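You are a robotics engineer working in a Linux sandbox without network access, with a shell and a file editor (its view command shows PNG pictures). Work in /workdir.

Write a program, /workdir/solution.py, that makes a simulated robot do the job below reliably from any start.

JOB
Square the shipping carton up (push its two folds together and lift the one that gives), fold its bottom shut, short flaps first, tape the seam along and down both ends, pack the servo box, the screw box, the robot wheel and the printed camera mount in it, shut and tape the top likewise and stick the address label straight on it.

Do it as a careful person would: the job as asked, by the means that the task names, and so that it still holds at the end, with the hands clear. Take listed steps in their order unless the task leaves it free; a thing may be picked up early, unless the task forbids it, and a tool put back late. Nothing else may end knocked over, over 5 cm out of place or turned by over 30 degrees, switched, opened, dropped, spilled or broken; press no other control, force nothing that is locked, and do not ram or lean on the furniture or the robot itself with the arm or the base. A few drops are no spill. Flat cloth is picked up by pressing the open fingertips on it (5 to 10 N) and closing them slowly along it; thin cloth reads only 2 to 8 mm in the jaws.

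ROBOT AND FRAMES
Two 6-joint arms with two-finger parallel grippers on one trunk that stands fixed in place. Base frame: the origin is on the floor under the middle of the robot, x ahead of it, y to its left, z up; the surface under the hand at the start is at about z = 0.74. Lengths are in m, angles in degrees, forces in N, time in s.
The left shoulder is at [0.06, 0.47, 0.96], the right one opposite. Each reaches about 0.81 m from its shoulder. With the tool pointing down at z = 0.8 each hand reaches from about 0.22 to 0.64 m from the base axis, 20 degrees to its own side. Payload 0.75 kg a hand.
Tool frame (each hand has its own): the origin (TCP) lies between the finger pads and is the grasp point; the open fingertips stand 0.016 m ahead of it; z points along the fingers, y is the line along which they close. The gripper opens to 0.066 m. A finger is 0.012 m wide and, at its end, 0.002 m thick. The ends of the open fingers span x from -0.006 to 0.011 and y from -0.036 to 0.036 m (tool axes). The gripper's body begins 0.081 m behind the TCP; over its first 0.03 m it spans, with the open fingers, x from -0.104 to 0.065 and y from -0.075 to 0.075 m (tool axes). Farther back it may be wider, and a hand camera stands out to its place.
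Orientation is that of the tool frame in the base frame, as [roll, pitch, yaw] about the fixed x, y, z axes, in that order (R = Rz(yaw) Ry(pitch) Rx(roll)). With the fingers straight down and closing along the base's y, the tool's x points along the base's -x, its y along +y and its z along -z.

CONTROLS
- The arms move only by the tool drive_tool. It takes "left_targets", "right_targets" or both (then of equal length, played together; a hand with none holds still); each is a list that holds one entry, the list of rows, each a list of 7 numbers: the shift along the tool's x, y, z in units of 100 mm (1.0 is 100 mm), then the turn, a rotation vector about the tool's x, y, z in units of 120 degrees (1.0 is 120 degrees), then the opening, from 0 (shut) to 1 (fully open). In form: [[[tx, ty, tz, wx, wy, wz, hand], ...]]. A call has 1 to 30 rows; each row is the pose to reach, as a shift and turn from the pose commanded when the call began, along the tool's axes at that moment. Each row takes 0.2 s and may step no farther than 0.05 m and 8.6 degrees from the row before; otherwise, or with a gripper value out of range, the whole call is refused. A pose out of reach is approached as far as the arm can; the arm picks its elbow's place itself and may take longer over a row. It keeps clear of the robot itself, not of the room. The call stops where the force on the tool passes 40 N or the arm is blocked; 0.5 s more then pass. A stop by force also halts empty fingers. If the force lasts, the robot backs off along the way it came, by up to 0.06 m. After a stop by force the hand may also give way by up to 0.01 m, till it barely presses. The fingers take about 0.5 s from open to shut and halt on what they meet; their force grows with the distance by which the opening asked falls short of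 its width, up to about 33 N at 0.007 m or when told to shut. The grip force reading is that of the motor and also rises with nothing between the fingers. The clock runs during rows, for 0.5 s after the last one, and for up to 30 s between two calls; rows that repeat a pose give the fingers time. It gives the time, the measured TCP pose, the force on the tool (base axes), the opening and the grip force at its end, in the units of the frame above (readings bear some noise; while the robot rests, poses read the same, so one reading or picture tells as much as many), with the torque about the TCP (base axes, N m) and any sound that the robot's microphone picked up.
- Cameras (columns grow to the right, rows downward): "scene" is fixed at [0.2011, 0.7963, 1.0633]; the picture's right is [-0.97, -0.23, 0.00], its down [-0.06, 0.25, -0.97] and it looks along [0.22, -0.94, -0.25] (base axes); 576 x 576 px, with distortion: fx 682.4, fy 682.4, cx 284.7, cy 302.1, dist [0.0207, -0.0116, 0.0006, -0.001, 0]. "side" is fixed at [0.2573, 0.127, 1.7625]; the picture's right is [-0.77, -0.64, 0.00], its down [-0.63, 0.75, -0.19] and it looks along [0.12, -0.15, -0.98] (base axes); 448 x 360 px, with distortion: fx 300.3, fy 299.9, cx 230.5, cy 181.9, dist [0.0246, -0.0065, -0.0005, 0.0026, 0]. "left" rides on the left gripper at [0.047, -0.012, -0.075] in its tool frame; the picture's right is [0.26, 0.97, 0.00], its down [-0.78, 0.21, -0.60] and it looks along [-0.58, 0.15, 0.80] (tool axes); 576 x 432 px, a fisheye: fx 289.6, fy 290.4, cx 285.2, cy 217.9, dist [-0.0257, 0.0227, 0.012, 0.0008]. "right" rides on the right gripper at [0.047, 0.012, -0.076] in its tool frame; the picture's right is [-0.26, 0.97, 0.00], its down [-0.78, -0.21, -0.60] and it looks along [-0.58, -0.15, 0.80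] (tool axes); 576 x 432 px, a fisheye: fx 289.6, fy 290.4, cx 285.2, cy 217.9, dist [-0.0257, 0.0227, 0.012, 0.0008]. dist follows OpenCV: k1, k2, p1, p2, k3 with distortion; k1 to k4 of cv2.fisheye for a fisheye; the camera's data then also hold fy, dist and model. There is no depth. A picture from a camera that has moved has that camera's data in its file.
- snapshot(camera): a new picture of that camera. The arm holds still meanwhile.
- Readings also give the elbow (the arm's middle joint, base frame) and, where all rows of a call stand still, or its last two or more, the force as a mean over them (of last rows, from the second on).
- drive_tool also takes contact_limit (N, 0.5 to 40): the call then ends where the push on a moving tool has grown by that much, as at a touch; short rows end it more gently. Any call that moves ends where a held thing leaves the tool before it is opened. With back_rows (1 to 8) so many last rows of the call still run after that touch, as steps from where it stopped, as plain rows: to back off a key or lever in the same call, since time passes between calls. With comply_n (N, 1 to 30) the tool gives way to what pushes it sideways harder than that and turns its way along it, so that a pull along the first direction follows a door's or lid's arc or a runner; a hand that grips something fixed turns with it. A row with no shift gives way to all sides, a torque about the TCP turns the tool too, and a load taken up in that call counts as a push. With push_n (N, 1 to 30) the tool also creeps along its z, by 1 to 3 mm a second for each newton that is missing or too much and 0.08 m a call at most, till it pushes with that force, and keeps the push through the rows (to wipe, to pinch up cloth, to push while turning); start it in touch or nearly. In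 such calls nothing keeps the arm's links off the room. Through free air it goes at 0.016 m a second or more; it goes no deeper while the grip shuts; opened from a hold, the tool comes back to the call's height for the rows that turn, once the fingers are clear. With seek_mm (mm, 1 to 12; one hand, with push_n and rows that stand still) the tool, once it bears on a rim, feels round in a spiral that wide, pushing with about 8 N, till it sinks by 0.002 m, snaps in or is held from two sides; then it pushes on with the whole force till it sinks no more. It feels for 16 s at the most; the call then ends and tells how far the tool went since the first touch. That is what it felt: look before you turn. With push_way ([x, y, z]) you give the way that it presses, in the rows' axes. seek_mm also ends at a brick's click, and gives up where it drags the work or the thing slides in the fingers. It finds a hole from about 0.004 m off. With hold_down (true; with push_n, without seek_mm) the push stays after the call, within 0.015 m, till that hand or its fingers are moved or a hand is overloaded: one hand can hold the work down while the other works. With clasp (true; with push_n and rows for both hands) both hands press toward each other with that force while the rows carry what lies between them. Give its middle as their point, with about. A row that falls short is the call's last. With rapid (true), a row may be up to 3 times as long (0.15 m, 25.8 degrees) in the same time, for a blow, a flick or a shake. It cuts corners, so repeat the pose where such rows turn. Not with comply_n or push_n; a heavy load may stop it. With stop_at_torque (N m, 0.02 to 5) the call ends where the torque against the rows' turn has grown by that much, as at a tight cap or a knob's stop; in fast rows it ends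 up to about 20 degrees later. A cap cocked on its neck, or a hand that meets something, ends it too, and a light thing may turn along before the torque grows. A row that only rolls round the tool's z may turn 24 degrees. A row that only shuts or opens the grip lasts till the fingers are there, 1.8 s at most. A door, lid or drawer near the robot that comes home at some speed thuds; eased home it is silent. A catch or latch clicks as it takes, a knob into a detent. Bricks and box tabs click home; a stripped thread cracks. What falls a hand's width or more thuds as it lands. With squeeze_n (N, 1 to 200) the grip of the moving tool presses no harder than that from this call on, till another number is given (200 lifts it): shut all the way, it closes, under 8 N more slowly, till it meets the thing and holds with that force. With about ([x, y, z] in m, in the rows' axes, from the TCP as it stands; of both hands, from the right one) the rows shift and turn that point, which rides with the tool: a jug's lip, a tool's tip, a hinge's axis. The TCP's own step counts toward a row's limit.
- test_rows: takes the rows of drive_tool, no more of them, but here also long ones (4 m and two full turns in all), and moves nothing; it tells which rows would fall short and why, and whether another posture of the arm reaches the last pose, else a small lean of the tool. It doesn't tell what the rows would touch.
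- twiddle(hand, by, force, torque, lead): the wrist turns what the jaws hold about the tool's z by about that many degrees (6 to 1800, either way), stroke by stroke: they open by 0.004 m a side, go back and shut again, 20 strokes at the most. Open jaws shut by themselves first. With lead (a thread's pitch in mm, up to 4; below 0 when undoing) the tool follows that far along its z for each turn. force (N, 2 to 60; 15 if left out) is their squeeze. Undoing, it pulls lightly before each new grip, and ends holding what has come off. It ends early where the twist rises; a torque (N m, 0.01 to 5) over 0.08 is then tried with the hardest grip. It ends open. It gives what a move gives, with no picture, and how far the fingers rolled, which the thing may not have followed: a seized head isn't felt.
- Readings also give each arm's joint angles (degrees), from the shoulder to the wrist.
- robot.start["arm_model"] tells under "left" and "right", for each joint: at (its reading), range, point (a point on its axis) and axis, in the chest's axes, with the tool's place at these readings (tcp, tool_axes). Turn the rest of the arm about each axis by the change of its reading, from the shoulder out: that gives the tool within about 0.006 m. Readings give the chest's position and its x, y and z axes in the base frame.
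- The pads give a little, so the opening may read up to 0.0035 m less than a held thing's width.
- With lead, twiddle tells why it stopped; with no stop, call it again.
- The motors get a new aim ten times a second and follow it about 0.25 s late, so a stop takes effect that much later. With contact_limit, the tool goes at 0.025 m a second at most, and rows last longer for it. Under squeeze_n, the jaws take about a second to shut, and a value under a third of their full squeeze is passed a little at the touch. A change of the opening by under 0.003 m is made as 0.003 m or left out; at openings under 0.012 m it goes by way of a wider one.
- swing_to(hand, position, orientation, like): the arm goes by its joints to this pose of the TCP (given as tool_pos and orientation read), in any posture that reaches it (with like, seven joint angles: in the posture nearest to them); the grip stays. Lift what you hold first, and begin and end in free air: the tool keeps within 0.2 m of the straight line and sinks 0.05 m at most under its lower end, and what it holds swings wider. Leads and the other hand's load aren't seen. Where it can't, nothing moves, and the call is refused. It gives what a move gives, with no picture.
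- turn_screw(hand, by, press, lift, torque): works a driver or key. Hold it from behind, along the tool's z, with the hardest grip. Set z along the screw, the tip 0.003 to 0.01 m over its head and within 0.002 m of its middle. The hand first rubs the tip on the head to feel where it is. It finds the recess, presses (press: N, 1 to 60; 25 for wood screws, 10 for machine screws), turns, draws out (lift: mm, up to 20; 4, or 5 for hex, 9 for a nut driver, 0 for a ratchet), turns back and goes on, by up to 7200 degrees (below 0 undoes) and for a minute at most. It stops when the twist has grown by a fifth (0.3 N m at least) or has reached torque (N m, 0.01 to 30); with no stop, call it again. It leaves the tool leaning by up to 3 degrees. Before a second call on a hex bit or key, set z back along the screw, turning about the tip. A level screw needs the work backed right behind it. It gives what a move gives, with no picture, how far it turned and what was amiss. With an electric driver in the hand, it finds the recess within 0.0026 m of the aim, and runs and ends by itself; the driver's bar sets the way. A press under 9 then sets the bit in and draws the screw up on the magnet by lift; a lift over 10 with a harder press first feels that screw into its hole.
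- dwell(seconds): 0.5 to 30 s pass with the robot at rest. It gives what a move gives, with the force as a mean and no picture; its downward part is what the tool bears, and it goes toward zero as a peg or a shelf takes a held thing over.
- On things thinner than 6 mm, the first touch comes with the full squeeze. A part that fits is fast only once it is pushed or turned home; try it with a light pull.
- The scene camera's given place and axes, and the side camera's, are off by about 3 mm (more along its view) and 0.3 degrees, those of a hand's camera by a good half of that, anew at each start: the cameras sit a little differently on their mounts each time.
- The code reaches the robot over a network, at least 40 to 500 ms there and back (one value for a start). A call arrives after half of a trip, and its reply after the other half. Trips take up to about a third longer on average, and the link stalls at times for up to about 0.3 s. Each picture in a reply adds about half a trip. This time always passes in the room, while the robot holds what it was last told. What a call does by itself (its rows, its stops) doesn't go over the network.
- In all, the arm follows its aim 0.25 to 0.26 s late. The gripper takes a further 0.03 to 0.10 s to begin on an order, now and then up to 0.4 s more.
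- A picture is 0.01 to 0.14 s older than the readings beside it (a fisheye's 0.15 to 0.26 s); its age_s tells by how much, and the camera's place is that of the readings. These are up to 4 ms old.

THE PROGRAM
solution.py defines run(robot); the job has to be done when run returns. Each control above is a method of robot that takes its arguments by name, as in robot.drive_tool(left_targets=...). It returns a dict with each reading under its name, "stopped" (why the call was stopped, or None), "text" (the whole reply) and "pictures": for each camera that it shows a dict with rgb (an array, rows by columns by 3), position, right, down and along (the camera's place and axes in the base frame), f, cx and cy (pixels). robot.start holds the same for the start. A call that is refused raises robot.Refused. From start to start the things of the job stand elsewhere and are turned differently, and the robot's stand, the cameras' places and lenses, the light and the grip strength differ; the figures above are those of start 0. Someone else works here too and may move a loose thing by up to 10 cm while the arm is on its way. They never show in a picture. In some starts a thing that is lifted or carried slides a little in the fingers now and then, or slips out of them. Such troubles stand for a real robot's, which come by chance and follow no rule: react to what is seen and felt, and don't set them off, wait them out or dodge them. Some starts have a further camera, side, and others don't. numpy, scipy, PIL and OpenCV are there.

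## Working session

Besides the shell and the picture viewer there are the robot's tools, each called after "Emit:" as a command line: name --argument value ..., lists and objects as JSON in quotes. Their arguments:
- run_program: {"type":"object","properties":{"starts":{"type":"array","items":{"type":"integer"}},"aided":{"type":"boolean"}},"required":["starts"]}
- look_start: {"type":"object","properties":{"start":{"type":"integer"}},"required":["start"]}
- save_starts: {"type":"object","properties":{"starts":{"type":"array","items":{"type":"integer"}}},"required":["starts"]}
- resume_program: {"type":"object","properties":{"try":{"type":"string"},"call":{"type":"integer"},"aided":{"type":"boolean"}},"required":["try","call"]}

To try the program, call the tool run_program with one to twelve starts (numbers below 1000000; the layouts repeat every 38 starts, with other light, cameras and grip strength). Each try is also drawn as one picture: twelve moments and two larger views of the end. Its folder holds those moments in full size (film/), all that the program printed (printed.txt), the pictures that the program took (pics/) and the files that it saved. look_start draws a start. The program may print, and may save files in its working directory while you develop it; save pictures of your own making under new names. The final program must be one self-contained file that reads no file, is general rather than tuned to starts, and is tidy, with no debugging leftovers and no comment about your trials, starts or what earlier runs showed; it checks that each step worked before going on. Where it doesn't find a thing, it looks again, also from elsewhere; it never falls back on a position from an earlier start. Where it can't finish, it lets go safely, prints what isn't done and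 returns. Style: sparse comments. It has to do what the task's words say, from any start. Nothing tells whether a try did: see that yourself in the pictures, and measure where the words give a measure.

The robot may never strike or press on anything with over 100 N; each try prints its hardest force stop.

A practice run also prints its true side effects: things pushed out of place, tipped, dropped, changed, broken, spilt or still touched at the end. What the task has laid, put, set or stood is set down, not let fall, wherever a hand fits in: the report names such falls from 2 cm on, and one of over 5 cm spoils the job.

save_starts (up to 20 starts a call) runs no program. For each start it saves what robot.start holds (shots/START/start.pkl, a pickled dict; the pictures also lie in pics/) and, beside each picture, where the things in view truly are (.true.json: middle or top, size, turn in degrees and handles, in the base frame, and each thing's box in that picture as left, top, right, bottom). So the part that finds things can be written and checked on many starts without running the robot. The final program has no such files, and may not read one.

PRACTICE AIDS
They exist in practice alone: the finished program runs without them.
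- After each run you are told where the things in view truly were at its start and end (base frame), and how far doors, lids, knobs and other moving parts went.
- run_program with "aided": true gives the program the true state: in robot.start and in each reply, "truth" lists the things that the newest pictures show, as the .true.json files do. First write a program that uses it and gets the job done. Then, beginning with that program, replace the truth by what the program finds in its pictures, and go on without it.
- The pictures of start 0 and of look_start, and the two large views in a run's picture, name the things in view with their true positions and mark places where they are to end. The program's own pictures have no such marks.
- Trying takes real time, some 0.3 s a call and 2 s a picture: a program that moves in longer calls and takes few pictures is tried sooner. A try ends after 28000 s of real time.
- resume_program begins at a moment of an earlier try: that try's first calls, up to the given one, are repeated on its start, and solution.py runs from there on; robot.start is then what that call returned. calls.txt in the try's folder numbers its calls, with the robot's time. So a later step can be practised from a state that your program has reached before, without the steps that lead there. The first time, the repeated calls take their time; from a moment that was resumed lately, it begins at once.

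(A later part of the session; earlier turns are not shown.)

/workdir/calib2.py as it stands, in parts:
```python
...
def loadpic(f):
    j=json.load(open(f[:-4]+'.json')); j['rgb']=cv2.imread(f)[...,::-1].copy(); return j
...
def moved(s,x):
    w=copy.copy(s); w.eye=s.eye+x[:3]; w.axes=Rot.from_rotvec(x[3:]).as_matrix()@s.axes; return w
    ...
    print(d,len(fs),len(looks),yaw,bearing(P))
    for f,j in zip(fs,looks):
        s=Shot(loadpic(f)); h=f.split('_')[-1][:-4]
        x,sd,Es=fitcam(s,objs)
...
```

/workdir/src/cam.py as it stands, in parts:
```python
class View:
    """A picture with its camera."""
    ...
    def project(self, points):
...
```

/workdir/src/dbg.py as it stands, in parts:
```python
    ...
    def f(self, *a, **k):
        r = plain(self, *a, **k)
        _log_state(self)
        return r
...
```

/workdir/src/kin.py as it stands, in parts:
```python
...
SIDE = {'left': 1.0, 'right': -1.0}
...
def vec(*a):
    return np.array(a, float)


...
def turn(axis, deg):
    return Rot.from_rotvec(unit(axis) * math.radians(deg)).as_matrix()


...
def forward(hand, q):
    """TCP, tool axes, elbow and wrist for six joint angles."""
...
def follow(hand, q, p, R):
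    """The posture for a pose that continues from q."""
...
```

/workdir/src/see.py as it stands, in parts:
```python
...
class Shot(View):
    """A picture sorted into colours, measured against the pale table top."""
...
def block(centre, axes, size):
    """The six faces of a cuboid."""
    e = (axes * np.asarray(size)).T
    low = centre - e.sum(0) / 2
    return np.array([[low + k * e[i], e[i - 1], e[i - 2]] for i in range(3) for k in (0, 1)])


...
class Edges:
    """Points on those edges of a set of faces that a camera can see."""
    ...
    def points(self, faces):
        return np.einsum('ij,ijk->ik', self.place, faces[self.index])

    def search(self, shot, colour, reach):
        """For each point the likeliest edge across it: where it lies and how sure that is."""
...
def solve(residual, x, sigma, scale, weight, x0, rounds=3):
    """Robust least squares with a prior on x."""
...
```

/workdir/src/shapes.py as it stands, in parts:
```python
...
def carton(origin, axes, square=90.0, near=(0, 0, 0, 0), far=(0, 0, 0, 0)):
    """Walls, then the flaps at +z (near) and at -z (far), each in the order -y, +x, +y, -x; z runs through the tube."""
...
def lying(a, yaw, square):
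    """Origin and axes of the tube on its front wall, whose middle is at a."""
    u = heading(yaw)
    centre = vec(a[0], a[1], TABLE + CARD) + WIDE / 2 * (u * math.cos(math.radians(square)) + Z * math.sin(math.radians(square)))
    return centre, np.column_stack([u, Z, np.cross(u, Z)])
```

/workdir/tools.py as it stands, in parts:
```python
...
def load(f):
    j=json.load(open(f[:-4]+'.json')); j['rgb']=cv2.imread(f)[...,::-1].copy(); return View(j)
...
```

```bash
cd /workdir; python3 - <<'EOF'
import re
s=open('calib2.py').read()
s=s.replace("for f,j in zip(fs,looks):\n        s=Shot(loadpic(f)); h=f.split('_')[-1][:-4]","for f in fs:\n        s=Shot(loadpic(f)); h=f.split('_')[-1][:-4]\n        def dist(j):\n            R=Rot.from_euler('xyz',j['read'][h+'_orientation'],degrees=True).as_matrix(); return np.linalg.norm(np.array(j['read'][h+'_tool_pos'])+R@vec(.047,-.012*SIDE[h],-.0755)-s.eye)+np.linalg.norm(R@vec(-.58,.15*SIDE[h],.8)-s.axes[:,2])*.1\n        j=min(J,key=dist)")
open('calib2.py','w').write(s)
EOF
python3 calib2.py > v/cal.txt; tail -52 v/cal.txt | cut -c1-62
cat > calib3.py <<'EOF'
from tools import *
D=pickle.load(open('v/cal.pkl','rb'))
def skew(v): return np.array([[0,-v[2],v[1]],[v[2],0,-v[0]],[-v[1],v[0],0]])
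for d in D:
    h=d['h']; q=np.delete(np.array(d['q']),2); d['Q']=q
    p0,R0,el,wr=forward(h,q); d['R']=Rot.from_euler('xyz',d['o'],degrees=True).as_matrix(); d['p']=np.array(d['p'])
    d['fk']=np.r_[(p0-d['p'])*1000,np.degrees(Rot.from_matrix(R0@d['R'].T).as_rotvec())]
    c=R0.T@(d['eye']-p0); J=[]
    for k in range(6):
        e=np.zeros(6); e[k]=0.01; p1,R1,_,_=forward(h,q+e)
        J.append(np.r_[(p1+R1@c-p0-R0@c)*1000,np.degrees(Rot.from_matrix(R1@R0.T).as_rotvec())]/0.01)
    d['J']=np.array(J).T
    d['y']=np.r_[d['x'][:3]*1000,np.degrees(d['x'][3:])]; d['s']=np.r_[d['sd'][:3]*1000,np.degrees(d['sd'][3:])]
    d['wr']=wr; d['el']=el
print('fk',np.abs([d['fk'] for d in D]).max(0))
def design(d,parts):
    cols=[]
    r=(d['eye']-d['p'])*1000*math.pi/180
    if 'joint' in parts: cols.append(d['J'])
    if 'base' in parts: cols.append(np.block([[np.eye(3),-skew(r)],[np.zeros((3,3)),np.eye(3)]]))
    if 'mount' in parts: cols.append(np.block([[d['R'],np.zeros((3,3))],[np.zeros((3,3)),d['R']]]))
    return np.hstack(cols)
if __name__=='__main__':
 for parts in (['joint'],['base'],['joint','mount'],['base','mount'],['joint','base','mount']):
  print(parts)
  for run in sorted({d['run'] for d in D}):
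    for h in ('left','right'):
        S=[d for d in D if d['run']==run and d['h']==h and d['s'][:3].max()<3.5]
        A=np.vstack([design(d,parts)/(d['s']+[1,1,1,.1,.1,.1])[:,None] for d in S]); y=np.concatenate([d['y']/(d['s']+[1,1,1,.1,.1,.1]) for d in S])
        x=np.linalg.solve(A.T@A+np.eye(A.shape[1])*0.03,A.T@y)
        r=np.array([d['y']-design(d,parts)@x for d in S])
        print('  ',run[-7:],h[0],r.std(0).round(1),x.round(1))
EOF
python3 calib3.py
```

```text
010_right.png [ 8.6 -6.5  7.9] [ 5.02  2.53 -2.3 ] sd [2.4 1.2
014_right.png [ 1.5 -8.3  1.8] [ 4.56  3.73 -2.41] sd [2.  2.1
017_right.png [ 9.7 -9.1  8.5] [ 2.87  5.07 -1.48] sd [1.3 0.8
021_right.png [  9.9 -10.6  10.1] [ 3.11  4.61 -0.83] sd [1.7 
025_right.png [  5.1 -13.4   3.4] [ 1.62  4.89 -3.11] sd [0.8 
028_right.png [ 5.4 -6.6  5.5] [ 3.23  4.68 -2.59] sd [1.6 1.2
032_right.png [ 1.5 -8.6 -2. ] [ 3.78  3.98 -2.41] sd [2.1 0.9
035_right.png [ 1.9 -8.3 -1.6] [ 4.65  3.09 -1.76] sd [2.  0.9
039_right.png [ 14.3 -11.1  15.7] [ 3.29  3.13 -1.34] sd [3.6 
043_right.png [ 9.3 -5.9 10.5] [ 4.21  3.64 -2.64] sd [1.1 0.9
046_right.png [ 12.1 -12.9   1.4] [ 3.48  4.56 -2.4 ] sd [2.  
050_right.png [ 4.3 -7.2  4.8] [ 2.39  3.78 -1.52] sd [1.8 1.9
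054_right.png [ 5.1 -5.9  1. ] [ 5.23  2.49 -2.28] sd [1.7 0.8
/059_left.png [-1.6 -7.1 -2.5] [ 3.66 -5.67 -4.2 ] sd [1.  0.5
/062_left.png [-4.7 -9.  -8. ] [ 3.94 -5.86 -3.83] sd [1.  0.6
/066_left.png [ 1.3 -6.1  2.5] [ 2.63 -5.3  -4.9 ] sd [1.1 0.7
/070_left.png [ -4.9 -10.6   6.2] [ 1.19 -4.28 -4.53] sd [1.2 
/073_left.png [-3.4 -8.4 -2.4] [ 1.76 -4.78 -2.98] sd [1.1 0.7
/077_left.png [ -3.3 -10.3   0.1] [ 2.21 -5.15 -3.23] sd [1.4 
/080_left.png [ -3.2 -10.8   1.4] [ 3.11 -5.32 -2.72] sd [1.3 
/084_left.png [ -5.5 -15.    1.8] [ 3.28 -5.72 -3.57] sd [1.1 
/088_left.png [-7.6 -6.9 -6.9] [ 2.42 -5.58 -4.49] sd [0.8 0.4
/091_left.png [ -9.7 -16.7   2.8] [ 2.4  -5.66 -3.91] sd [1.7 
/095_left.png [-1.9 -7.3 -2.3] [ 3.66 -5.71 -4.3 ] sd [1.  0.5
runs/043_start6 27 25 -97.0 -96.64281987612326
/002_left.png [0.2 2.5 8.8] [-1.94  2.18 -0.71] sd [3.4 2.8 2.
003_right.png [ 5.5 -0.2 -2.8] [-2.04 -1.35  1.18] sd [3.9 1.5
007_right.png [-0.3  0.2 -4.3] [-2.06 -1.4   1.53] sd [1.3 1.3
010_right.png [ 1.7 -1.9 -8.7] [-1.91 -0.95  1.81] sd [1.8 1.5
014_right.png [ 0.5  1.6 -0.8] [-1.6  -2.01  1.21] sd [2.  1.4
017_right.png [ 1.  -2.2 -1. ] [-0.51 -2.28  1.19] sd [1.6 2.1
021_right.png [ 0.2 -1.  -2.6] [-0.75 -2.19  0.57] sd [1.7 2. 
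024_right.png [-4.2  1.4  2.7] [ 0.14 -2.5   2.22] sd [1.4 2.2
028_right.png [3.8 0.1 0.4] [-0.85 -1.77  1.32] sd [3.5 2.3 2.
031_right.png [-0.8  0.5 -0.3] [-1.04 -2.32  1.42] sd [1.5 1.1
035_right.png [-3.6  3.9  0.6] [-2.08 -2.2   1.02] sd [1.9 1. 
038_right.png [-9.5  0.  -1.2] [-1.87 -2.55  0.77] sd [2.5 1.4
042_right.png [-3.6 -3.8 -5.4] [-1.44 -2.17  1.44] sd [1.2 1.2
045_right.png [-1.4  2.7  0.2] [-1.53 -1.7   1.39] sd [1.9 1.6
049_right.png [-0.8  7.4 -3.5] [-1.94 -2.26  0.63] sd [2.4 2. 
053_right.png [-0.4 -0.2 -4.3] [-2.03 -1.4   1.56] sd [1.3 1.3
/058_left.png [ 4.1  7.  -1.9] [-1.5   1.38 -1.11] sd [1.1 0.4
/061_left.png [ 8.4 11.6 -4. ] [-2.28  1.25 -1.29] sd [1.9 0.8
/065_left.png [3.3 7.6 5.6] [ 0.    2.49 -0.55] sd [1.2 0.6 1.
/068_left.png [1.5 3.3 4.3] [1.46 2.48 0.24] sd [1.4 1.1 1.1] 
/072_left.png [5.3 5.2 8.5] [ 0.27  2.91 -1.02] sd [1.9 1.2 1.
/075_left.png [5.3 7.8 4.7] [-0.19  2.68 -1.03] sd [1.1 0.6 0.
/079_left.png [5.8 7.6 3.3] [-0.8   2.01 -1.44] sd [1.1 0.5 0.
/082_left.png [ 5.1  7.3 -0.4] [-1.24  1.25 -1.37] sd [1.3 0.6
/086_left.png [2.8 5.4 6.6] [-0.58  1.98 -0.78] sd [0.8 0.5 0.
/089_left.png [12.1  2.   2.4] [ 0.45  2.76 -0.6 ] sd [1.4 0.9
/093_left.png [ 4.2  7.  -1.6] [-1.51  1.41 -1.08] sd [0.9 0.3
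fk [1.0013 1.0055 1.1159 0.1285 0.1494 0.1508]
['joint']
   _start1 l [3.9 2.8 3.6 0.6 0.5 0.3] [-0.8 -0.3  0.1  2.3  0.  -0.4]
   _start1 r [3.2 1.8 1.2 0.2 0.4 0.2] [ 0.9  0.7 -0.7 -3.1  0.3 -2.1]
   start12 l [3.4 2.2 3.7 0.3 0.6 0.2] [ 0.  -0.8  0.8  1.3 -2.   0.8]
   start12 r [5.1 3.3 2.7 0.5 0.5 0.4] [ 0.1  0.7  0.3 -0.4 -1.4 -0.8]
   start21 l [1.7 1.2 1.8 0.1 0.6 0.1] [ 2.4  0.3 -0.5 -5.4 -1.6 -1.5]
   start21 r [3.  2.9 2.3 0.5 0.7 0.3] [-2.8  0.4 -0.7  5.4  2.1 -1.3]
   _start6 l [2.6 3.2 4.  0.2 0.3 0.2] [-1.4  0.2 -0.7  2.3  2.3 -2.2]
   _start6 r [3.1 2.4 2.  0.4 0.3 0.3] [ 0.9 -0.3  0.4 -2.3 -1.1 -0.2]
['base']
   _start1 l [3.7 2.5 3.3 0.8 0.7 0.5] [ 0.8  0.2  3.7 -1.6  1.1  0.8]
   _start1 r [4.5 3.1 3.7 0.3 0.3 0.4] [ 1.5 -1.2 -3.8 -2.7 -1.6  3.6]
   start12 l [2.9 1.8 3.  0.2 0.8 0.7] [-1.5 -4.6  4.2 -2.  -0.3  1.3]
   start12 r [5.1 2.9 3.1 0.5 0.6 0.4] [ 3.   0.9 -7.6 -0.1 -0.7  0.7]
   start21 l [3.2 2.4 6.3 0.8 0.5 0.7] [-2.1 -8.  -1.4  2.7 -5.3 -3.9]
   start21 r [3.5 2.7 4.1 1.2 0.9 0.6] [ 2.7 -4.6  4.2  3.9  3.9 -2. ]
   _start6 l [2.9 2.9 3.3 1.1 0.6 0.4] [ 2.1  5.9  2.8 -0.6  2.  -0.9]
   _start6 r [3.2 2.5 3.8 0.7 0.5 0.4] [-0.2 -0.7 -2.2 -1.5 -1.9  1.3]
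['joint', 'mount']
   _start1 l [4.  2.8 3.6 0.4 0.7 0.2] [-0.8 -0.4  0.   2.2  0.2 -0.2  0.3  0.2  0.6 -0.2 -0.4  0.1]
   _start1 r [2.5 1.8 1.4 0.2 0.3 0.1] [ 0.8  0.7 -0.6 -3.   0.3 -1.4 -1.5  0.  -0.5  0.1  0.2 -0.8]
   start12 l [2.5 1.7 3.7 0.3 0.5 0.2] [-0.1 -0.9  0.7  1.3 -1.8  1.2  0.1 -2.6  2.6 -0.1 -0.   0.6]
   start12 r [4.  3.  3.1 0.5 0.5 0.3] [-0.1  0.1  0.3 -0.4 -0.9 -0.9 -1.7  0.5  6.1 -0.2  0.1 -0. ]
   start21 l [1.1 1.3 1.9 0.2 0.4 0.1] [ 2.3  0.2 -0.6 -5.3 -1.5  0.1 -0.1  0.1  1.2 -0.2  0.2  1.7]
   start21 r [3.2 2.4 2.4 0.4 0.6 0.2] [-2.6  0.5 -0.5  5.3  1.9 -1.2 -0.5 -2.2 -2.5 -0.3 -0.1  0.1]
   _start6 l [2.1 1.7 3.1 0.2 0.3 0.2] [-1.2  1.  -1.3  2.2  2.1 -1.5  3.4  0.1 -5.1  0.1 -0.1  0.5]
   _start6 r [3.3 2.5 2.  0.3 0.4 0.2] [ 0.8 -0.4  0.3 -2.4 -1.  -0.4  0.5  0.3  1.5 -0.1 -0.1  0.2]
['base', 'mount']
   _start1 l [3.9 2.4 3.3 0.5 0.9 0.3] [ 0.5  0.5  4.5 -1.6  2.   2.7  0.7  1.9  1.1 -0.4 -0.5  2.2]
   _start1 r [3.8 3.1 3.7 0.3 0.3 0.4] [ 1.8 -1.3 -4.8 -2.7 -1.6  3.2 -1.   0.4 -1.1 -0.3  0.2 -0.3]
   start12 l [2.5 1.2 2.8 0.4 0.6 0.7] [-0.4 -5.4  2.1 -2.3  0.2  2.6  0.1 -0.9 -2.4 -0.2  0.3  1.4]
   start12 r [4.1 2.7 3.3 0.5 0.5 0.4] [ 2.3 -0.3 -6.  -0.  -0.7  0.3 -2.   0.3  2.  -0.2  0.2 -0.4]
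   start21 l [3.6 2.  6.2 0.6 0.5 0.6] [-1.4 -9.1 -2.1  2.5 -5.7 -3.9  1.1 -0.3 -1.2  0.5  0.6 -0.1]
   start21 r [4.1 2.9 4.2 0.9 0.7 0.5] [ 2.  -5.   4.7  3.9  4.7 -3.7 -0.2 -1.2  0.9  0.6 -0.5 -1.9]
   _start6 l [2.7 1.3 2.2 0.8 0.4 0.5] [ 3.4  3.2 -0.4 -0.6  2.9  1.2  3.4  0.2 -3.9 -0.1 -0.3  2.4]
   _start6 r [3.4 2.6 3.7 0.5 0.3 0.3] [ 0.1  0.9 -6.1 -1.5 -2.5  2.3 -0.2  0.8 -4.5 -0.5  0.2  1.2]
['joint', 'base', 'mount']
   _start1 l [3.8 2.8 3.3 0.4 0.8 0.2] [-0.8 -0.8 -0.4  1.8  0.2 -0.8 -2.   0.  -5.7  0.4  1.1  0.8  0.4  0.5  1.1 -0.2 -0.5  0.3]
   _start1 r [2.5 1.7 1.1 0.2 0.3 0.1] [ 0.9  0.5 -0.4 -3.4  0.3 -1.5  0.5  1.2 -0.3  0.3  0.3 -0.4 -1.4 -0.1 -0.8  0.1  0.2 -1. ]
   start12 l [2.5 1.4 2.7 0.3 0.4 0.2] [-0.  -1.2  0.5  0.2 -1.7  0.1 -2.8 -2.5 -5.6 -0.5  1.6  1.6 -0.1 -1.7  0.4 -0.2 -0.   1. ]
   start12 r [3.7 2.9 2.5 0.4 0.5 0.3] [-0.1 -0.1  0.3 -1.4 -0.9 -0.8 -1.6  3.4 -3.6  0.9  0.7 -0.2 -2.1 -0.   3.   0.1  0.1 -0.3]
   start21 l [0.9 0.9 1.7 0.1 0.2 0.1] [ 2.2 -0.3 -0.7 -5.5 -1.4 -1.7 -2.  -1.8 -4.6  0.3  1.1  1.2  0.2  0.1  1.5 -0.1  0.2  1.2]
   start21 r [2.3 1.9 2.1 0.3 0.3 0.2] [-1.5  0.2  0.2  4.7  1.4 -0.2  6.8 -5.9  3.   0.7  0.3  0.2 -0.2  0.1 -0.8 -0.1 -0.1  0.4]
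   _start6 l [2.  1.7 2.3 0.2 0.3 0.1] [-0.8  0.3 -0.4  1.7  2.1 -0.9  4.8 -1.9 -2.6 -0.6  0.3  0.2  3.4 -0.4 -7.  -0.1 -0.   0.8]
   _start6 r [3.  2.4 1.6 0.3 0.4 0.2] [ 0.9 -0.2 -0.  -2.6 -0.8 -0.2 -1.6  0.9 -4.6  0.3 -0.   0.  -0.2 -0.2 -3.  -0.1 -0.   0.1]
```

```bash
cd /workdir; cat > calib4.py <<'EOF'
from calib2 import *
import os
if not os.path.exists('v/cal4.pkl'):
  out=[]
  D=pickle.load(open('v/cal.pkl','rb')); k=0
  for d in sorted(glob.glob('runs/043_*')):
    T={}
    for l in open(d+'/cmds.jsonl'):
        for t in json.loads(l)['read']['truth']: T[t['name']]=t
    c=T['shipping carton']
    objs=[(carton(*lying(c['centre'],c['yaw'],1.8),1.8),'card')]+[(block(np.array(T[n]['centre']),turn(Z,T[n]['yaw']),T[n]['size']),kk) for n,kk in (('servo box','blue'),('screw box','green'))]
    for f in [f for f in sorted(glob.glob(d+'/pics/*.png')) if not '/000_' in f and 'scene' not in f]:
        r=D[k]; k+=1
        s=Shot(loadpic(f)); w=moved(s,r['x']); P=[];Fd=[];N=[];O=[]
        for i,(F,c_) in enumerate(objs):
            E=Edges(w,F,0.008,False)
            if len(E.px):
                E.search(w,c_,3); m=(E.sure>0.3)&(np.abs(E.shift)<2)
                P+=list(E.points(F)[m]); Fd+=list(E.found[m]); N+=list(E.normal[m]); O+=[i]*m.sum()
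        v=View(loadpic(f)); v.rgb=None
        r.update(P=np.array(P),F=np.array(Fd),N=np.array(N),O=np.array(O),v=v.__dict__,c=np.array(c['centre']),f=f); out.append(r)
  pickle.dump(out,open('v/cal4.pkl','wb'))
D=pickle.load(open('v/cal4.pkl','rb'))
runs=sorted({d['run'] for d in D})
def torques(h,q):
    def U(q):
        p,R,el,wr=forward(h,q)
        return 9.81*(0.9*(el[2]*.55)+0.6*(el[2]*.5+wr[2]*.5)+0.25*wr[2]+0.65*(p+R@vec(-0.022,0,-0.115))[2])
    return np.array([-(U(q+e)-U(q-e))/math.radians(0.02) for e in np.eye(6)*0.01])
def skew(v): return np.array([[0,-v[2],v[1]],[v[2],0,-v[0]],[-v[1],v[0],0]])
for d in D:
    h=d['h']; q=np.delete(np.array(d['q']),2); d['Q']=q; v=View.__new__(View); v.__dict__=d['v']
    p0,R0,_,_=forward(h,q); c=R0.T@(v.eye-p0); J=[]
    for e in np.eye(6)*0.01:
        p1,R1,_,_=forward(h,q+e); J.append(np.r_[(p1+R1@c-p0-R0@c),Rot.from_matrix(R1@R0.T).as_rotvec()]/0.01)
    d['J']=np.array(J).T; d['R']=R0; d['tau']=torques(h,q); d['p0']=p0
    f=lambda x,dP=0:((moved(v,x).project(d['P']+dP)-d['F'])*d['N']).sum(1)
    r0=f(d['x']); G=np.column_stack([(f(d['x']+e)-r0)/1e-5 for e in np.eye(6)*1e-5])
    d['G']=G; d['r']=r0-G@d['x']; d['free']=r0
    cols=[]
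    for o in range(3):
        m=(d['O']==o)[:,None]; cen=d['c'] if o==0 else (d['P'][m[:,0]].mean(0) if m.any() else d['c'])
        for dP in (X+0*d['P'],Y+0*d['P'],np.cross(Z,d['P']-cen)*5): cols.append((f(d['x'],dP*m*1e-5)-r0)/1e-5*1e-3)
    m=(d['O']==0)[:,None]; d['obj']=np.array(cols).T
    d['shape']=np.column_stack([np.ones(len(r0)),(f(d['x'],Z*m*1e-5)-r0)/1e-5*1e-3,(f(d['x'],(d['P']-d['c'])*vec(1,1,0)*m*1e-5)-r0)/1e-5*1e-2])
def fit(parts,verbose=False):
    names={}
    def idx(n,k,sig):
        if n not in names: names[n]=(sum(v[1] for v in names.values()),k,sig)
        return slice(names[n][0],names[n][0]+k)
    rows=[]
    for d in D:
        B=[(idx(('q',d['run'][9:],d['h']),6,3),d['G']@d['J']),(idx(('obj',d['run'][9:]),9,0.6),d['obj']),(idx('shape',3,1),d['shape'])]
        if 'mount' in parts: B.append((idx(('m',d['run'][9:],d['h']),6,1),d['G']@np.block([[d['R']*0.0015,np.zeros((3,3))],[np.zeros((3,3)),d['R']*0.003]])))
        if 'flex' in parts: B.append((idx('flex',5,2),d['G']@(d['J']*d['tau'])[:,1:]))
        if 'play' in parts: B.append((idx('play',5,1),d['G']@(d['J']*np.tanh(d['tau']/0.03))[:,1:]))
        if 'playeach' in parts: B.append((idx(('play',d['run'][9:],d['h']),3,0.5),d['G']@(d['J']*np.tanh(d['tau']/0.03))[:,3:]))
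        if 'waist' in parts: B.append((idx(('w',d['f']),1,0.3),d['G']@d['J'][:,:1]))
        if 'shift' in parts: B.append((idx(('s',d['run'][9:],d['h']),3,3),d['G'][:,:3]*1e-3))
        if 'scale' in parts: B.append((idx(('k',d['run'][9:],d['h']),6,1),d['G']@(d['J']*(d['Q']-[35,15,85,0,70,0])/100)))
        rows.append(B)
    n=sum(v[1] for v in names.values()); H=np.diag(np.concatenate([[1/v[2]**2]*v[1] for v in names.values()]))*8; g=np.zeros(n); As=[]
    for d,B in zip(D,rows):
        A=np.zeros((len(d['r']),n))
        for s,M in B: A[:,s]=M
        H+=A.T@A; g+=A.T@d['r']; As.append(A)
    x=-np.linalg.solve(H,g)
    rms=np.array([np.sqrt(((d['r']+A@x)**2).mean()) for d,A in zip(D,As)])
    print(parts,'rms mean %.2f max %.2f'%(rms.mean(),rms.max()),'free %.2f'%np.mean([d['free'].std() for d in D]))
    for k,v in names.items():
        if isinstance(k,str) or (verbose and k[0] in 'qmks' or k[0]=='play' and verbose): print('    ',k,x[v[0]:v[0]+v[1]].round(2))
    return rms
for parts in ([],['mount'],['mount','flex'],['mount','play'],['mount','flex','play'],['mount','flex','play','playeach'],['mount','flex','play','shift'],['mount','flex','play','scale'],['mount','flex','play','waist']): fit(parts)
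rms=fit(['mount','flex','play'],True)
for d,r in zip(D,rms):
    if r>1.0: print(d['f'][9:],d['Q'],d['tau'].round(2),r.round(2))
EOF
python3 calib4.py
```

```text
[] rms mean 0.94 max 3.49 free 0.51
     shape [-0.44  0.31  1.17]
['mount'] rms mean 0.64 max 2.41 free 0.51
     shape [-0.41  0.37  0.94]
['mount', 'flex'] rms mean 0.64 max 2.19 free 0.51
     shape [-0.41  0.44  0.96]
     flex [ 0.03 -0.11  0.18  0.12  0.35]
['mount', 'play'] rms mean 0.64 max 2.40 free 0.51
     shape [-0.41  0.35  0.94]
     play [ 0.09 -0.08 -0.02 -0.02  0.03]
['mount', 'flex', 'play'] rms mean 0.63 max 2.21 free 0.51
     shape [-0.4   0.4   0.96]
     flex [ 0.03 -0.11  0.29  0.07 -0.34]
     play [-0.1   0.19 -0.04  0.01  0.05]
['mount', 'flex', 'play', 'playeach'] rms mean 0.63 max 2.20 free 0.51
     shape [-0.41  0.41  0.96]
     flex [ 0.03 -0.14  0.3   0.19 -0.28]
     play [-0.12  0.25 -0.04 -0.05  0.03]
['mount', 'flex', 'play', 'shift'] rms mean 0.58 max 1.55 free 0.51
     shape [-0.37  0.45  1.21]
     flex [-0.   -0.16  0.23  0.18 -0.64]
     play [ 0.05  0.19 -0.03  0.01  0.08]
['mount', 'flex', 'play', 'scale'] rms mean 0.60 max 2.00 free 0.51
     shape [-0.37  0.27  1.18]
     flex [ 0.01 -0.1   0.24 -0.02 -0.38]
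     play [-0.14  0.21 -0.03 -0.    0.03]
['mount', 'flex', 'play', 'waist'] rms mean 0.59 max 1.99 free 0.51
     shape [-0.39  0.21  1.25]
     flex [ 0.01 -0.59  0.28  0.57 -0.07]
     play [-0.08  0.98 -0.04  0.02  0.03]
['mount', 'flex', 'play'] rms mean 0.63 max 2.21 free 0.51
     ('q', 'start1', 'left') [-0.56 -0.43  0.3   2.01  0.02 -0.35]
     shape [-0.4   0.4   0.96]
     ('m', 'start1', 'left') [ 0.13  0.28 -1.04 -1.04 -1.69 -0.03]
     flex [ 0.03 -0.11  0.29  0.07 -0.34]
     play [-0.1   0.19 -0.04  0.01  0.05]
     ('q', 'start1', 'right') [ 0.85  0.29  0.08 -3.14  0.14 -1.92]
     ('m', 'start1', 'right') [-0.09  0.12 -1.57 -0.15  0.02 -0.06]
     ('q', 'start12', 'left') [ 0.05 -0.38  0.48  1.2  -1.92  0.63]
     ('m', 'start12', 'left') [-0.13 -1.69 -0.62 -0.94 -0.55  0.15]
     ('q', 'start12', 'right') [ 0.44  0.01  0.47 -1.07 -1.06 -0.1 ]
     ('m', 'start12', 'right') [-1.06  0.14  2.56 -0.31  0.12 -0.04]
     ('q', 'start21', 'left') [ 2.34  0.11 -0.23 -5.12 -1.63 -2.14]
     ('m', 'start21', 'left') [ 0.05  0.06  0.76 -0.5   0.83  0.04]
     ('q', 'start21', 'right') [-2.02 -0.34  0.22  4.76  1.63  0.27]
     ('m', 'start21', 'right') [ 0.2   0.28 -0.75 -0.54 -1.22 -0.01]
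     ('q', 'start6', 'left') [-0.98 -0.23  0.2   1.8   1.42 -1.57]
     ('m', 'start6', 'left') [ 1.87  0.34 -2.22  1.42 -0.21 -0.04]
     ('q', 'start6', 'right') [ 1.19  0.11  0.18 -2.59 -1.06 -0.1 ]
     ('m', 'start6', 'right') [-0.07 -0.33 -2.38 -0.6  -0.36  0.05]
start1/pics/003_right.png [ 11.8 -21.1 113.5   0.6  87.8  11.7] [-0.    2.65  3.66  0.02  0.14  0.  ] 2.21
start12/pics/079_left.png [ 35.9  44.8  38.2  14.5  96.  -81.8] [-0.    8.5   3.53 -0.27  0.03  0.  ] 1.07
start21/pics/025_right.png [ 63.4  -1.3 107.7 -29.2  64.2  74.2] [-0.    4.59  3.55  0.33  0.09 -0.  ] 1.08
start6/pics/003_right.png [ 11.3 -21.1 113.8   0.5  87.2  11.2] [-0.    2.65  3.67  0.02  0.14  0.  ] 1.31
start6/pics/061_left.png [ 31.4  17.7  94.3  53.7  53.8 -85.9] [-0.    6.43  3.53 -0.4   0.02  0.  ] 1.16
```

```bash
cd /workdir
cat > sag.py <<'EOF'
from tools import *
def levers(h,q):
    def U(q):
        p,R,el,wr=forward(h,q)
        return np.array([el[2],wr[2]-el[2],R[2,2],R[2,0]])
    return np.array([-(U(q+e)-U(q-e))/math.radians(0.02) for e in np.eye(6)*0.01])
D=[]
for f in sorted(glob.glob('runs/*/cmds.jsonl')):
    J=[json.loads(l) for l in open(f)]
    if 'read' not in J[0]: continue
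    prev={}
    for j in J:
        for h in SIDE:
            q=np.delete(np.array(j['read'][h+'_joint angles']),2)
            c=j['cmd'][h]; qc=follow(h,q,np.array(c[0]),np.array(c[1]))
            if qc is None: prev.pop(h,None); continue
            if h in prev and np.abs(prev[h][0]-qc).max()>0.3 and c[0][2]>0.97 and j['read'][h+'_finger_gap']>0.03 and not j['read'].get('stopped') and abs(q[4])>25:
                D.append(dict(f=f,h=h,q=q,lag=qc-q,dq=qc-prev[h][0],L=levers(h,q),moved=q-prev[h][1]))
            prev[h]=(qc,q)
print(len(D))
for k in range(6):
    S=[d for d in D if abs(d['dq'][k])>4]
    cols=[0,1,2,3][max(0,k-1):] if k<3 else [2,3]
    if k==0: cols=[]
    A=np.array([list(d['L'][k,cols])+[np.sign(d['dq'][k]),np.sign(d['dq'][k])*np.abs(d['L'][k]@[1.8,1.2,.06,-0.015]),1] for d in S]); y=np.array([d['lag'][k] for d in S])
    w=np.ones(len(y))
    for _ in range(10):
        x=np.linalg.lstsq(A*w[:,None],y*w,rcond=None)[0]; r=y-A@x; w=1/np.sqrt(1+(r/0.2)**2)
    print(k,len(S),x.round(2),'raw',y.std().round(2),'med res',np.median(np.abs(r)).round(2),np.percentile(np.abs(r),90).round(2))
for d in [d for d in D if '043_start1/' in d['f']][:26]: print(d['h'][0],d['q'].round(0),'dq',d['dq'].round(0),'lag',d['lag'].round(2))
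EOF
python3 sag.py
```

```text
161
0 98 [0.13 0.   0.03] raw 0.29 med res 0.06 0.18
1 102 [-2.67 -2.22 -0.29 -0.01  0.19  0.94 -0.05] raw 0.73 med res 0.07 0.22
2 121 [ 0.04  0.19  0.01  0.95 -1.26 -0.4 ] raw 0.58 med res 0.14 0.46
3 102 [-0.47 -0.06  0.21  3.72 -0.01] raw 0.42 med res 0.11 0.27
4 109 [-0.3   0.08  0.26 -3.75  0.04] raw 0.29 med res 0.11 0.34
5 122 [ 0.    0.78  0.26 46.45  0.06] raw 0.34 med res 0.15 0.34
r [ 12.   6. 106.  37.  66. -92.] dq [   0.   27.   -8.   38.  -22. -105.] lag [-0.06 -0.3  -0.69  0.73 -0.2  -0.68]
r [   8.    6.  108.   54.   69. -105.] dq [ -4.   0.   3.  16.   3. -12.] lag [-0.17 -0.31  0.19  0.71  0.02 -0.2 ]
r [ 27.  -8. 112.  13.  61. -38.] dq [ 20. -15.   4. -42.  -9.  68.] lag [ 0.31 -1.38  0.05 -0.44 -0.29  0.73]
r [45. 13. 78.  0. 90. 44.] dq [ 17.  22. -35. -12.  30.  82.] lag [ 0.1  -0.25 -0.94 -0.2   0.28  0.5 ]
r [ 40.  22.  63.  10. 108.  43.] dq [ -5.   9. -16.  10.  18.  -2.] lag [-0.1  -0.23 -1.11  0.25  0.42 -0.18]
r [ 64.  -1. 108. -29.  64.  74.] dq [ 23. -24.  47. -40. -44.  32.] lag [ 0.24 -1.61  0.25 -0.6  -0.36  0.36]
r [39. 10. 88. -0. 83. -6.] dq [-25.  13. -21.  30.  20. -81.] lag [-0.16 -0.44 -0.73  0.2   0.08 -0.36]
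r [ 34.  16.  86.  -0.  80. -56.] dq [ -5.   5.  -2.   0.  -4. -50.] lag [-0.11 -0.31 -0.75  0.1  -0.24 -0.31]
r [  19.   24.   75.   14.   86. -102.] dq [-15.   8. -10.  15.   6. -46.] lag [-0.02 -0.47 -0.83  0.36  0.08 -0.46]
r [  19.   20.   85.   30.   69. -171.] dq [ -1.  -5.  11.  16. -17. -68.] lag [-0.37 -2.1   0.29  0.6  -0.37 -0.46]
r [ 25.  -0. 113.  32.  60.  11.] dq [  7. -20.  27.   1.  -9. 182.] lag [ 0.02 -1.55  0.13  0.29 -0.17  0.08]
r [ 34.   4. 101.  17.  50. 146.] dq [  9.   5. -12. -15. -10. 135.] lag [ 0.21 -0.43 -0.56  0.08 -0.22  0.26]
r [ 43.  24.  69.  10.  86. 102.] dq [  9.  20. -33.  -7.  37. -44.] lag [ 0.01 -0.28 -1.05 -0.13  0.35 -0.04]
r [ 12.   7. 106.  38.  66. -93.] dq [ -31.  -18.   38.   28.  -21. -196.] lag [-0.16 -1.5  -0.09  0.33  0.1  -0.28]
r [ 12. -20. 114.   0.  88.  11.] dq [ -0. -27.   8. -38.  22. 105.] lag [-0.03 -1.1   0.1  -0.4   0.09  0.47]
l [ 34.  18.  90.  34.  58. -70.] dq [ 23.  39. -25.  34. -31. -82.] lag [ 0.16 -0.46 -0.9   0.23 -0.38  0.08]
l [ 32.  18.  94.  54.  53. -86.] dq [ -3.  -2.   6.  20.  -4. -16.] lag [-0.28 -1.79  0.12  0.88  0.1  -0.39]
l [ 49.  12.  89.   4.  61. -12.] dq [ 18.  -5.  -6. -50.   8.  74.] lag [ 0.19 -1.71 -0.8  -0.02  0.11  0.03]
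l [ 72.  28.  66. -28.  79.  75.] dq [ 23.  17. -24. -33.  17.  88.] lag [ 0.12 -0.37 -0.93 -0.67  0.2   0.67]
l [ 54.  40.  40.  -0. 101.   9.] dq [-19.  12. -26.  29.  22. -68.] lag [-0.1  -0.25 -1.42  0.4   0.57 -0.2 ]
l [ 49.  44.  40.  -0.  98. -41.] dq [ -5.   3.   0.  -0.  -3. -50.] lag [-0.18 -0.49 -0.87  0.2  -0.14 -0.18]
l [ 36.  45.  39.  14.  96. -82.] dq [-13.   1.  -1.  15.  -2. -41.] lag [ 0.08 -0.49 -0.86  0.5   0.04 -0.42]
l [  36.   37.   58.   25.   70. -149.] dq [  0.  -9.  20.  10. -26. -67.] lag [ 0.13 -2.06 -0.23  0.38  0.12 -0.05]
l [46. 18. 89. 25. 56. 35.] dq [ 10. -19.  31.  -0. -15. 184.] lag [ 0.24 -2.02  0.18  0.18 -0.39  0.45]
l [ 51.  26.  68.   6.  57. 169.] dq [  5.  10. -21. -20.   2. 134.] lag [ 0.19 -0.42 -0.78 -0.06  0.03  0.4 ]
l [ 35.  19.  89.  34.  57. -70.] dq [ -17.   -8.   21.   29.    1. -239.] lag [-0.24 -1.76 -0.2   0.23  0.12 -0.22]
```

```bash
cd /workdir; cat > stiff.py <<'EOF'
from tools import *
def jac(h,q):
    p0,R0,_,_=forward(h,q); J=[]
    for e in np.eye(6)*0.01:
        p1,R1,_,_=forward(h,q+e); J.append(np.r_[p1-p0,Rot.from_matrix(R1@R0.T).as_rotvec()]/math.radians(0.01))
    return np.array(J).T
def levers(h,q):
    def U(q):
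        p,R,el,wr=forward(h,q)
        return np.array([el[2],wr[2]-el[2],R[2,2],R[2,0]])
    return np.array([-(U(q+e)-U(q-e))/math.radians(0.02) for e in np.eye(6)*0.01])
D=[]
for f in sorted(glob.glob('runs/*/cmds.jsonl')):
    J=[json.loads(l) for l in open(f)]
    if 'read' not in J[0]: continue
    prev={}
    for j in J:
        for h in SIDE:
            q=np.delete(np.array(j['read'][h+'_joint angles']),2)
            q=follow(h,q,np.array(j['read'][h+'_tool_pos']),Rot.from_euler('xyz',j['read'][h+'_orientation'],degrees=True).as_matrix())
            if q is None: continue
            c=j['cmd'][h]; qc=follow(h,q,np.array(c[0]),np.array(c[1]))
            if qc is None: prev.pop(h,None); continue
            if h in prev and np.abs(prev[h][0]-qc).max()>0.3 and not j['read'].get('stopped') and abs(q[4])>25 and q[2]>25:
                D.append(dict(f=f,h=h,q=q,lag=qc-q,tau=jac(h,q).T@np.r_[j['read'][h+'_ft_force'],j['read'][h+'_ft_torque']],L=levers(h,q),moved=q-prev[h][1],free=c[0][2]>0.97 and j['read'][h+'_finger_gap']>0.03))
            prev[h]=(qc,q)
pickle.dump(D,open('v/stiff.pkl','wb'))
print(len(D))
def rob(A,y,s):
    w=np.ones(len(y))
    for _ in range(15):
        x=np.linalg.lstsq(A*w[:,None],y*w,rcond=None)[0]; r=y-A@x; w=1/np.sqrt(1+(r/s)**2)
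    return x,r
G=[]
for k in range(6):
    cols=[[],[0,1,2,3],[1,2,3],[2,3],[2,3],[3]][k]
    A=np.array([[-math.radians(d['lag'][k])]+list(d['L'][k,cols]) for d in D]); y=np.array([d['tau'][k] for d in D])
    x,r=rob(A,y,0.1); print(k,'K,g',x.round(3),'res',np.median(np.abs(r)).round(3),'tau sd',y.std().round(2))
    g=np.zeros(4); g[cols]=x[1:]; G.append(g)
for k in range(6):
    S=[d for d in D if d['free'] and abs(d['moved'][k])>3]
    A=np.array([[np.sign(d['moved'][k]),np.sign(d['moved'][k])*abs(d['L'][k]@G[k]),d['L'][k]@G[k]] for d in S]); y=np.array([d['tau'][k] for d in S])
    x,r=rob(A,y,0.1); print(k,len(S),'friction',x.round(3),'res',np.median(np.abs(r)).round(3),np.percentile(np.abs(r),90).round(3))
    for run in ('043_start1/','043_start6','043_start12','043_start21'):
        print('      ',run,[np.median([-d['tau'][k]*np.sign(d['moved'][k]) for d in S if run in d['f'] and d['h']==h]).round(2) for h in SIDE])
EOF
python3 stiff.py
```

```text
366
0 K,g [86.556] res 0.469 tau sd 1.55
1 K,g [79.108 -6.907 -2.138 -2.298 -0.056] res 0.757 tau sd 2.42
2 K,g [202.545  -3.572   0.099   0.504] res 1.003 tau sd 2.73
3 K,g [44.28  -0.329 -0.011] res 0.264 tau sd 0.87
4 K,g [-68.478   1.567   1.16 ] res 1.213 tau sd 1.77
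5 K,g [ 6.252 -0.001] res 0.036 tau sd 0.1
0 97 friction [-0.078  0.     0.   ] res 0.337 1.101
       043_start1/ [np.float64(0.21), np.float64(0.07)]
       043_start6 [np.float64(0.02), np.float64(-0.0)]
       043_start12 [np.float64(0.13), np.float64(0.02)]
       043_start21 [np.float64(0.13), np.float64(-0.04)]
1 109 friction [ 0.289  0.029 -0.221] res 0.295 0.833
       043_start1/ [np.float64(-0.27), np.float64(-0.19)]
       043_start6 [np.float64(-0.45), np.float64(-0.35)]
       043_start12 [np.float64(-0.3), np.float64(-0.18)]
       043_start21 [np.float64(-0.11), np.float64(-0.58)]
2 130 friction [-3.091  0.287 -0.076] res 0.479 1.427
       043_start1/ [np.float64(3.08), np.float64(2.76)]
       043_start6 [np.float64(2.88), np.float64(2.7)]
       043_start12 [np.float64(2.75), np.float64(2.66)]
       043_start21 [np.float64(3.23), np.float64(3.07)]
3 104 friction [-0.09   2.516 -0.811] res 0.11 0.526
       043_start1/ [np.float64(0.07), np.float64(-0.05)]
       043_start6 [np.float64(-0.02), np.float64(0.05)]
       043_start12 [np.float64(0.05), np.float64(0.04)]
       043_start21 [np.float64(-0.07), np.float64(-0.0)]
4 123 friction [ 1.711 -0.061 -0.144] res 0.673 3.457
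       043_start1/ [np.float64(-1.95), np.float64(-1.49)]
       043_start6 [np.float64(-1.91), np.float64(-1.57)]
       043_start12 [np.float64(-1.76), np.float64(-1.57)]
       043_start21 [np.float64(-1.94), np.float64(-1.75)]
5 130 friction [   0.004   97.599 -110.029] res 0.025 0.052
       043_start1/ [np.float64(-0.0), np.float64(-0.01)]
       043_start6 [np.float64(-0.01), np.float64(-0.02)]
       043_start12 [np.float64(-0.01), np.float64(0.0)]
       043_start21 [np.float64(-0.02), np.float64(-0.02)]
```

```bash
cd /workdir; cat > sag2.py <<'EOF'
from tools import *
D=[d for d in pickle.load(open('v/stiff.pkl','rb')) if d['free']]
def rob(A,y,s):
    w=np.ones(len(y))
    for _ in range(15):
        x=np.linalg.lstsq(A*w[:,None],y*w,rcond=None)[0]; r=y-A@x; w=1/np.sqrt(1+(r/s)**2)
    return x,r
for m in ((0.7,0.9,0.8),(0.4,0.7,0.8),(1.0,0.9,0.8)):
  M=9.81*vec(sum(m),m[1]+m[2],m[2]*0.085,-m[2]*0.015)
  print(m)
  for k in range(6):
    S=[d for d in D if abs(d['moved'][k])>3]
    t=np.array([-d['L'][k]@M for d in S]); s=np.array([np.sign(d['moved'][k]) for d in S]); y=np.array([d['lag'][k] for d in S])
    A=np.column_stack([t,s,s*np.abs(t)])
    x,r=rob(A,y,0.15); print(k,len(S),x.round(3),'K %.0f'%(57.3/x[0] if abs(x[0])>1e-9 else 0),'res',np.median(np.abs(r)).round(3),np.percentile(np.abs(r),90).round(3),'tau',np.abs(t).mean().round(2))
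EOF
python3 sag2.py
```

```text
(0.7, 0.9, 0.8)
0 97 [0.   0.12 0.  ] K 0 res 0.06 0.177 tau 0.0
1 109 [0.121 0.168 0.072] K 475 res 0.082 0.227 tau 8.23
2 130 [ 0.093  0.853 -0.074] K 619 res 0.148 0.509 tau 5.05
3 104 [0.266 0.168 0.553] K 215 res 0.133 0.313 tau 0.22
4 123 [ 0.274  0.251 -0.341] K 209 res 0.116 0.351 tau 0.15
5 130 [-2.716  0.265 -4.716] K -21 res 0.151 0.369 tau 0.01
(0.4, 0.7, 0.8)
0 97 [0.   0.12 0.  ] K 0 res 0.06 0.177 tau 0.0
1 109 [0.143 0.08  0.097] K 401 res 0.077 0.234 tau 6.98
2 130 [ 0.105  0.985 -0.113] K 548 res 0.143 0.509 tau 4.48
3 104 [0.266 0.168 0.553] K 215 res 0.133 0.313 tau 0.22
4 123 [ 0.274  0.251 -0.341] K 209 res 0.116 0.351 tau 0.15
5 130 [-2.716  0.265 -4.716] K -21 res 0.151 0.369 tau 0.01
(1.0, 0.9, 0.8)
0 97 [0.   0.12 0.  ] K 0 res 0.06 0.177 tau 0.0
1 109 [0.115 0.255 0.059] K 500 res 0.087 0.224 tau 8.63
2 130 [ 0.093  0.853 -0.074] K 619 res 0.148 0.509 tau 5.05
3 104 [0.266 0.168 0.553] K 215 res 0.133 0.313 tau 0.22
4 123 [ 0.274  0.251 -0.341] K 209 res 0.116 0.351 tau 0.15
5 130 [-2.716  0.265 -4.716] K -21 res 0.151 0.369 tau 0.01
```

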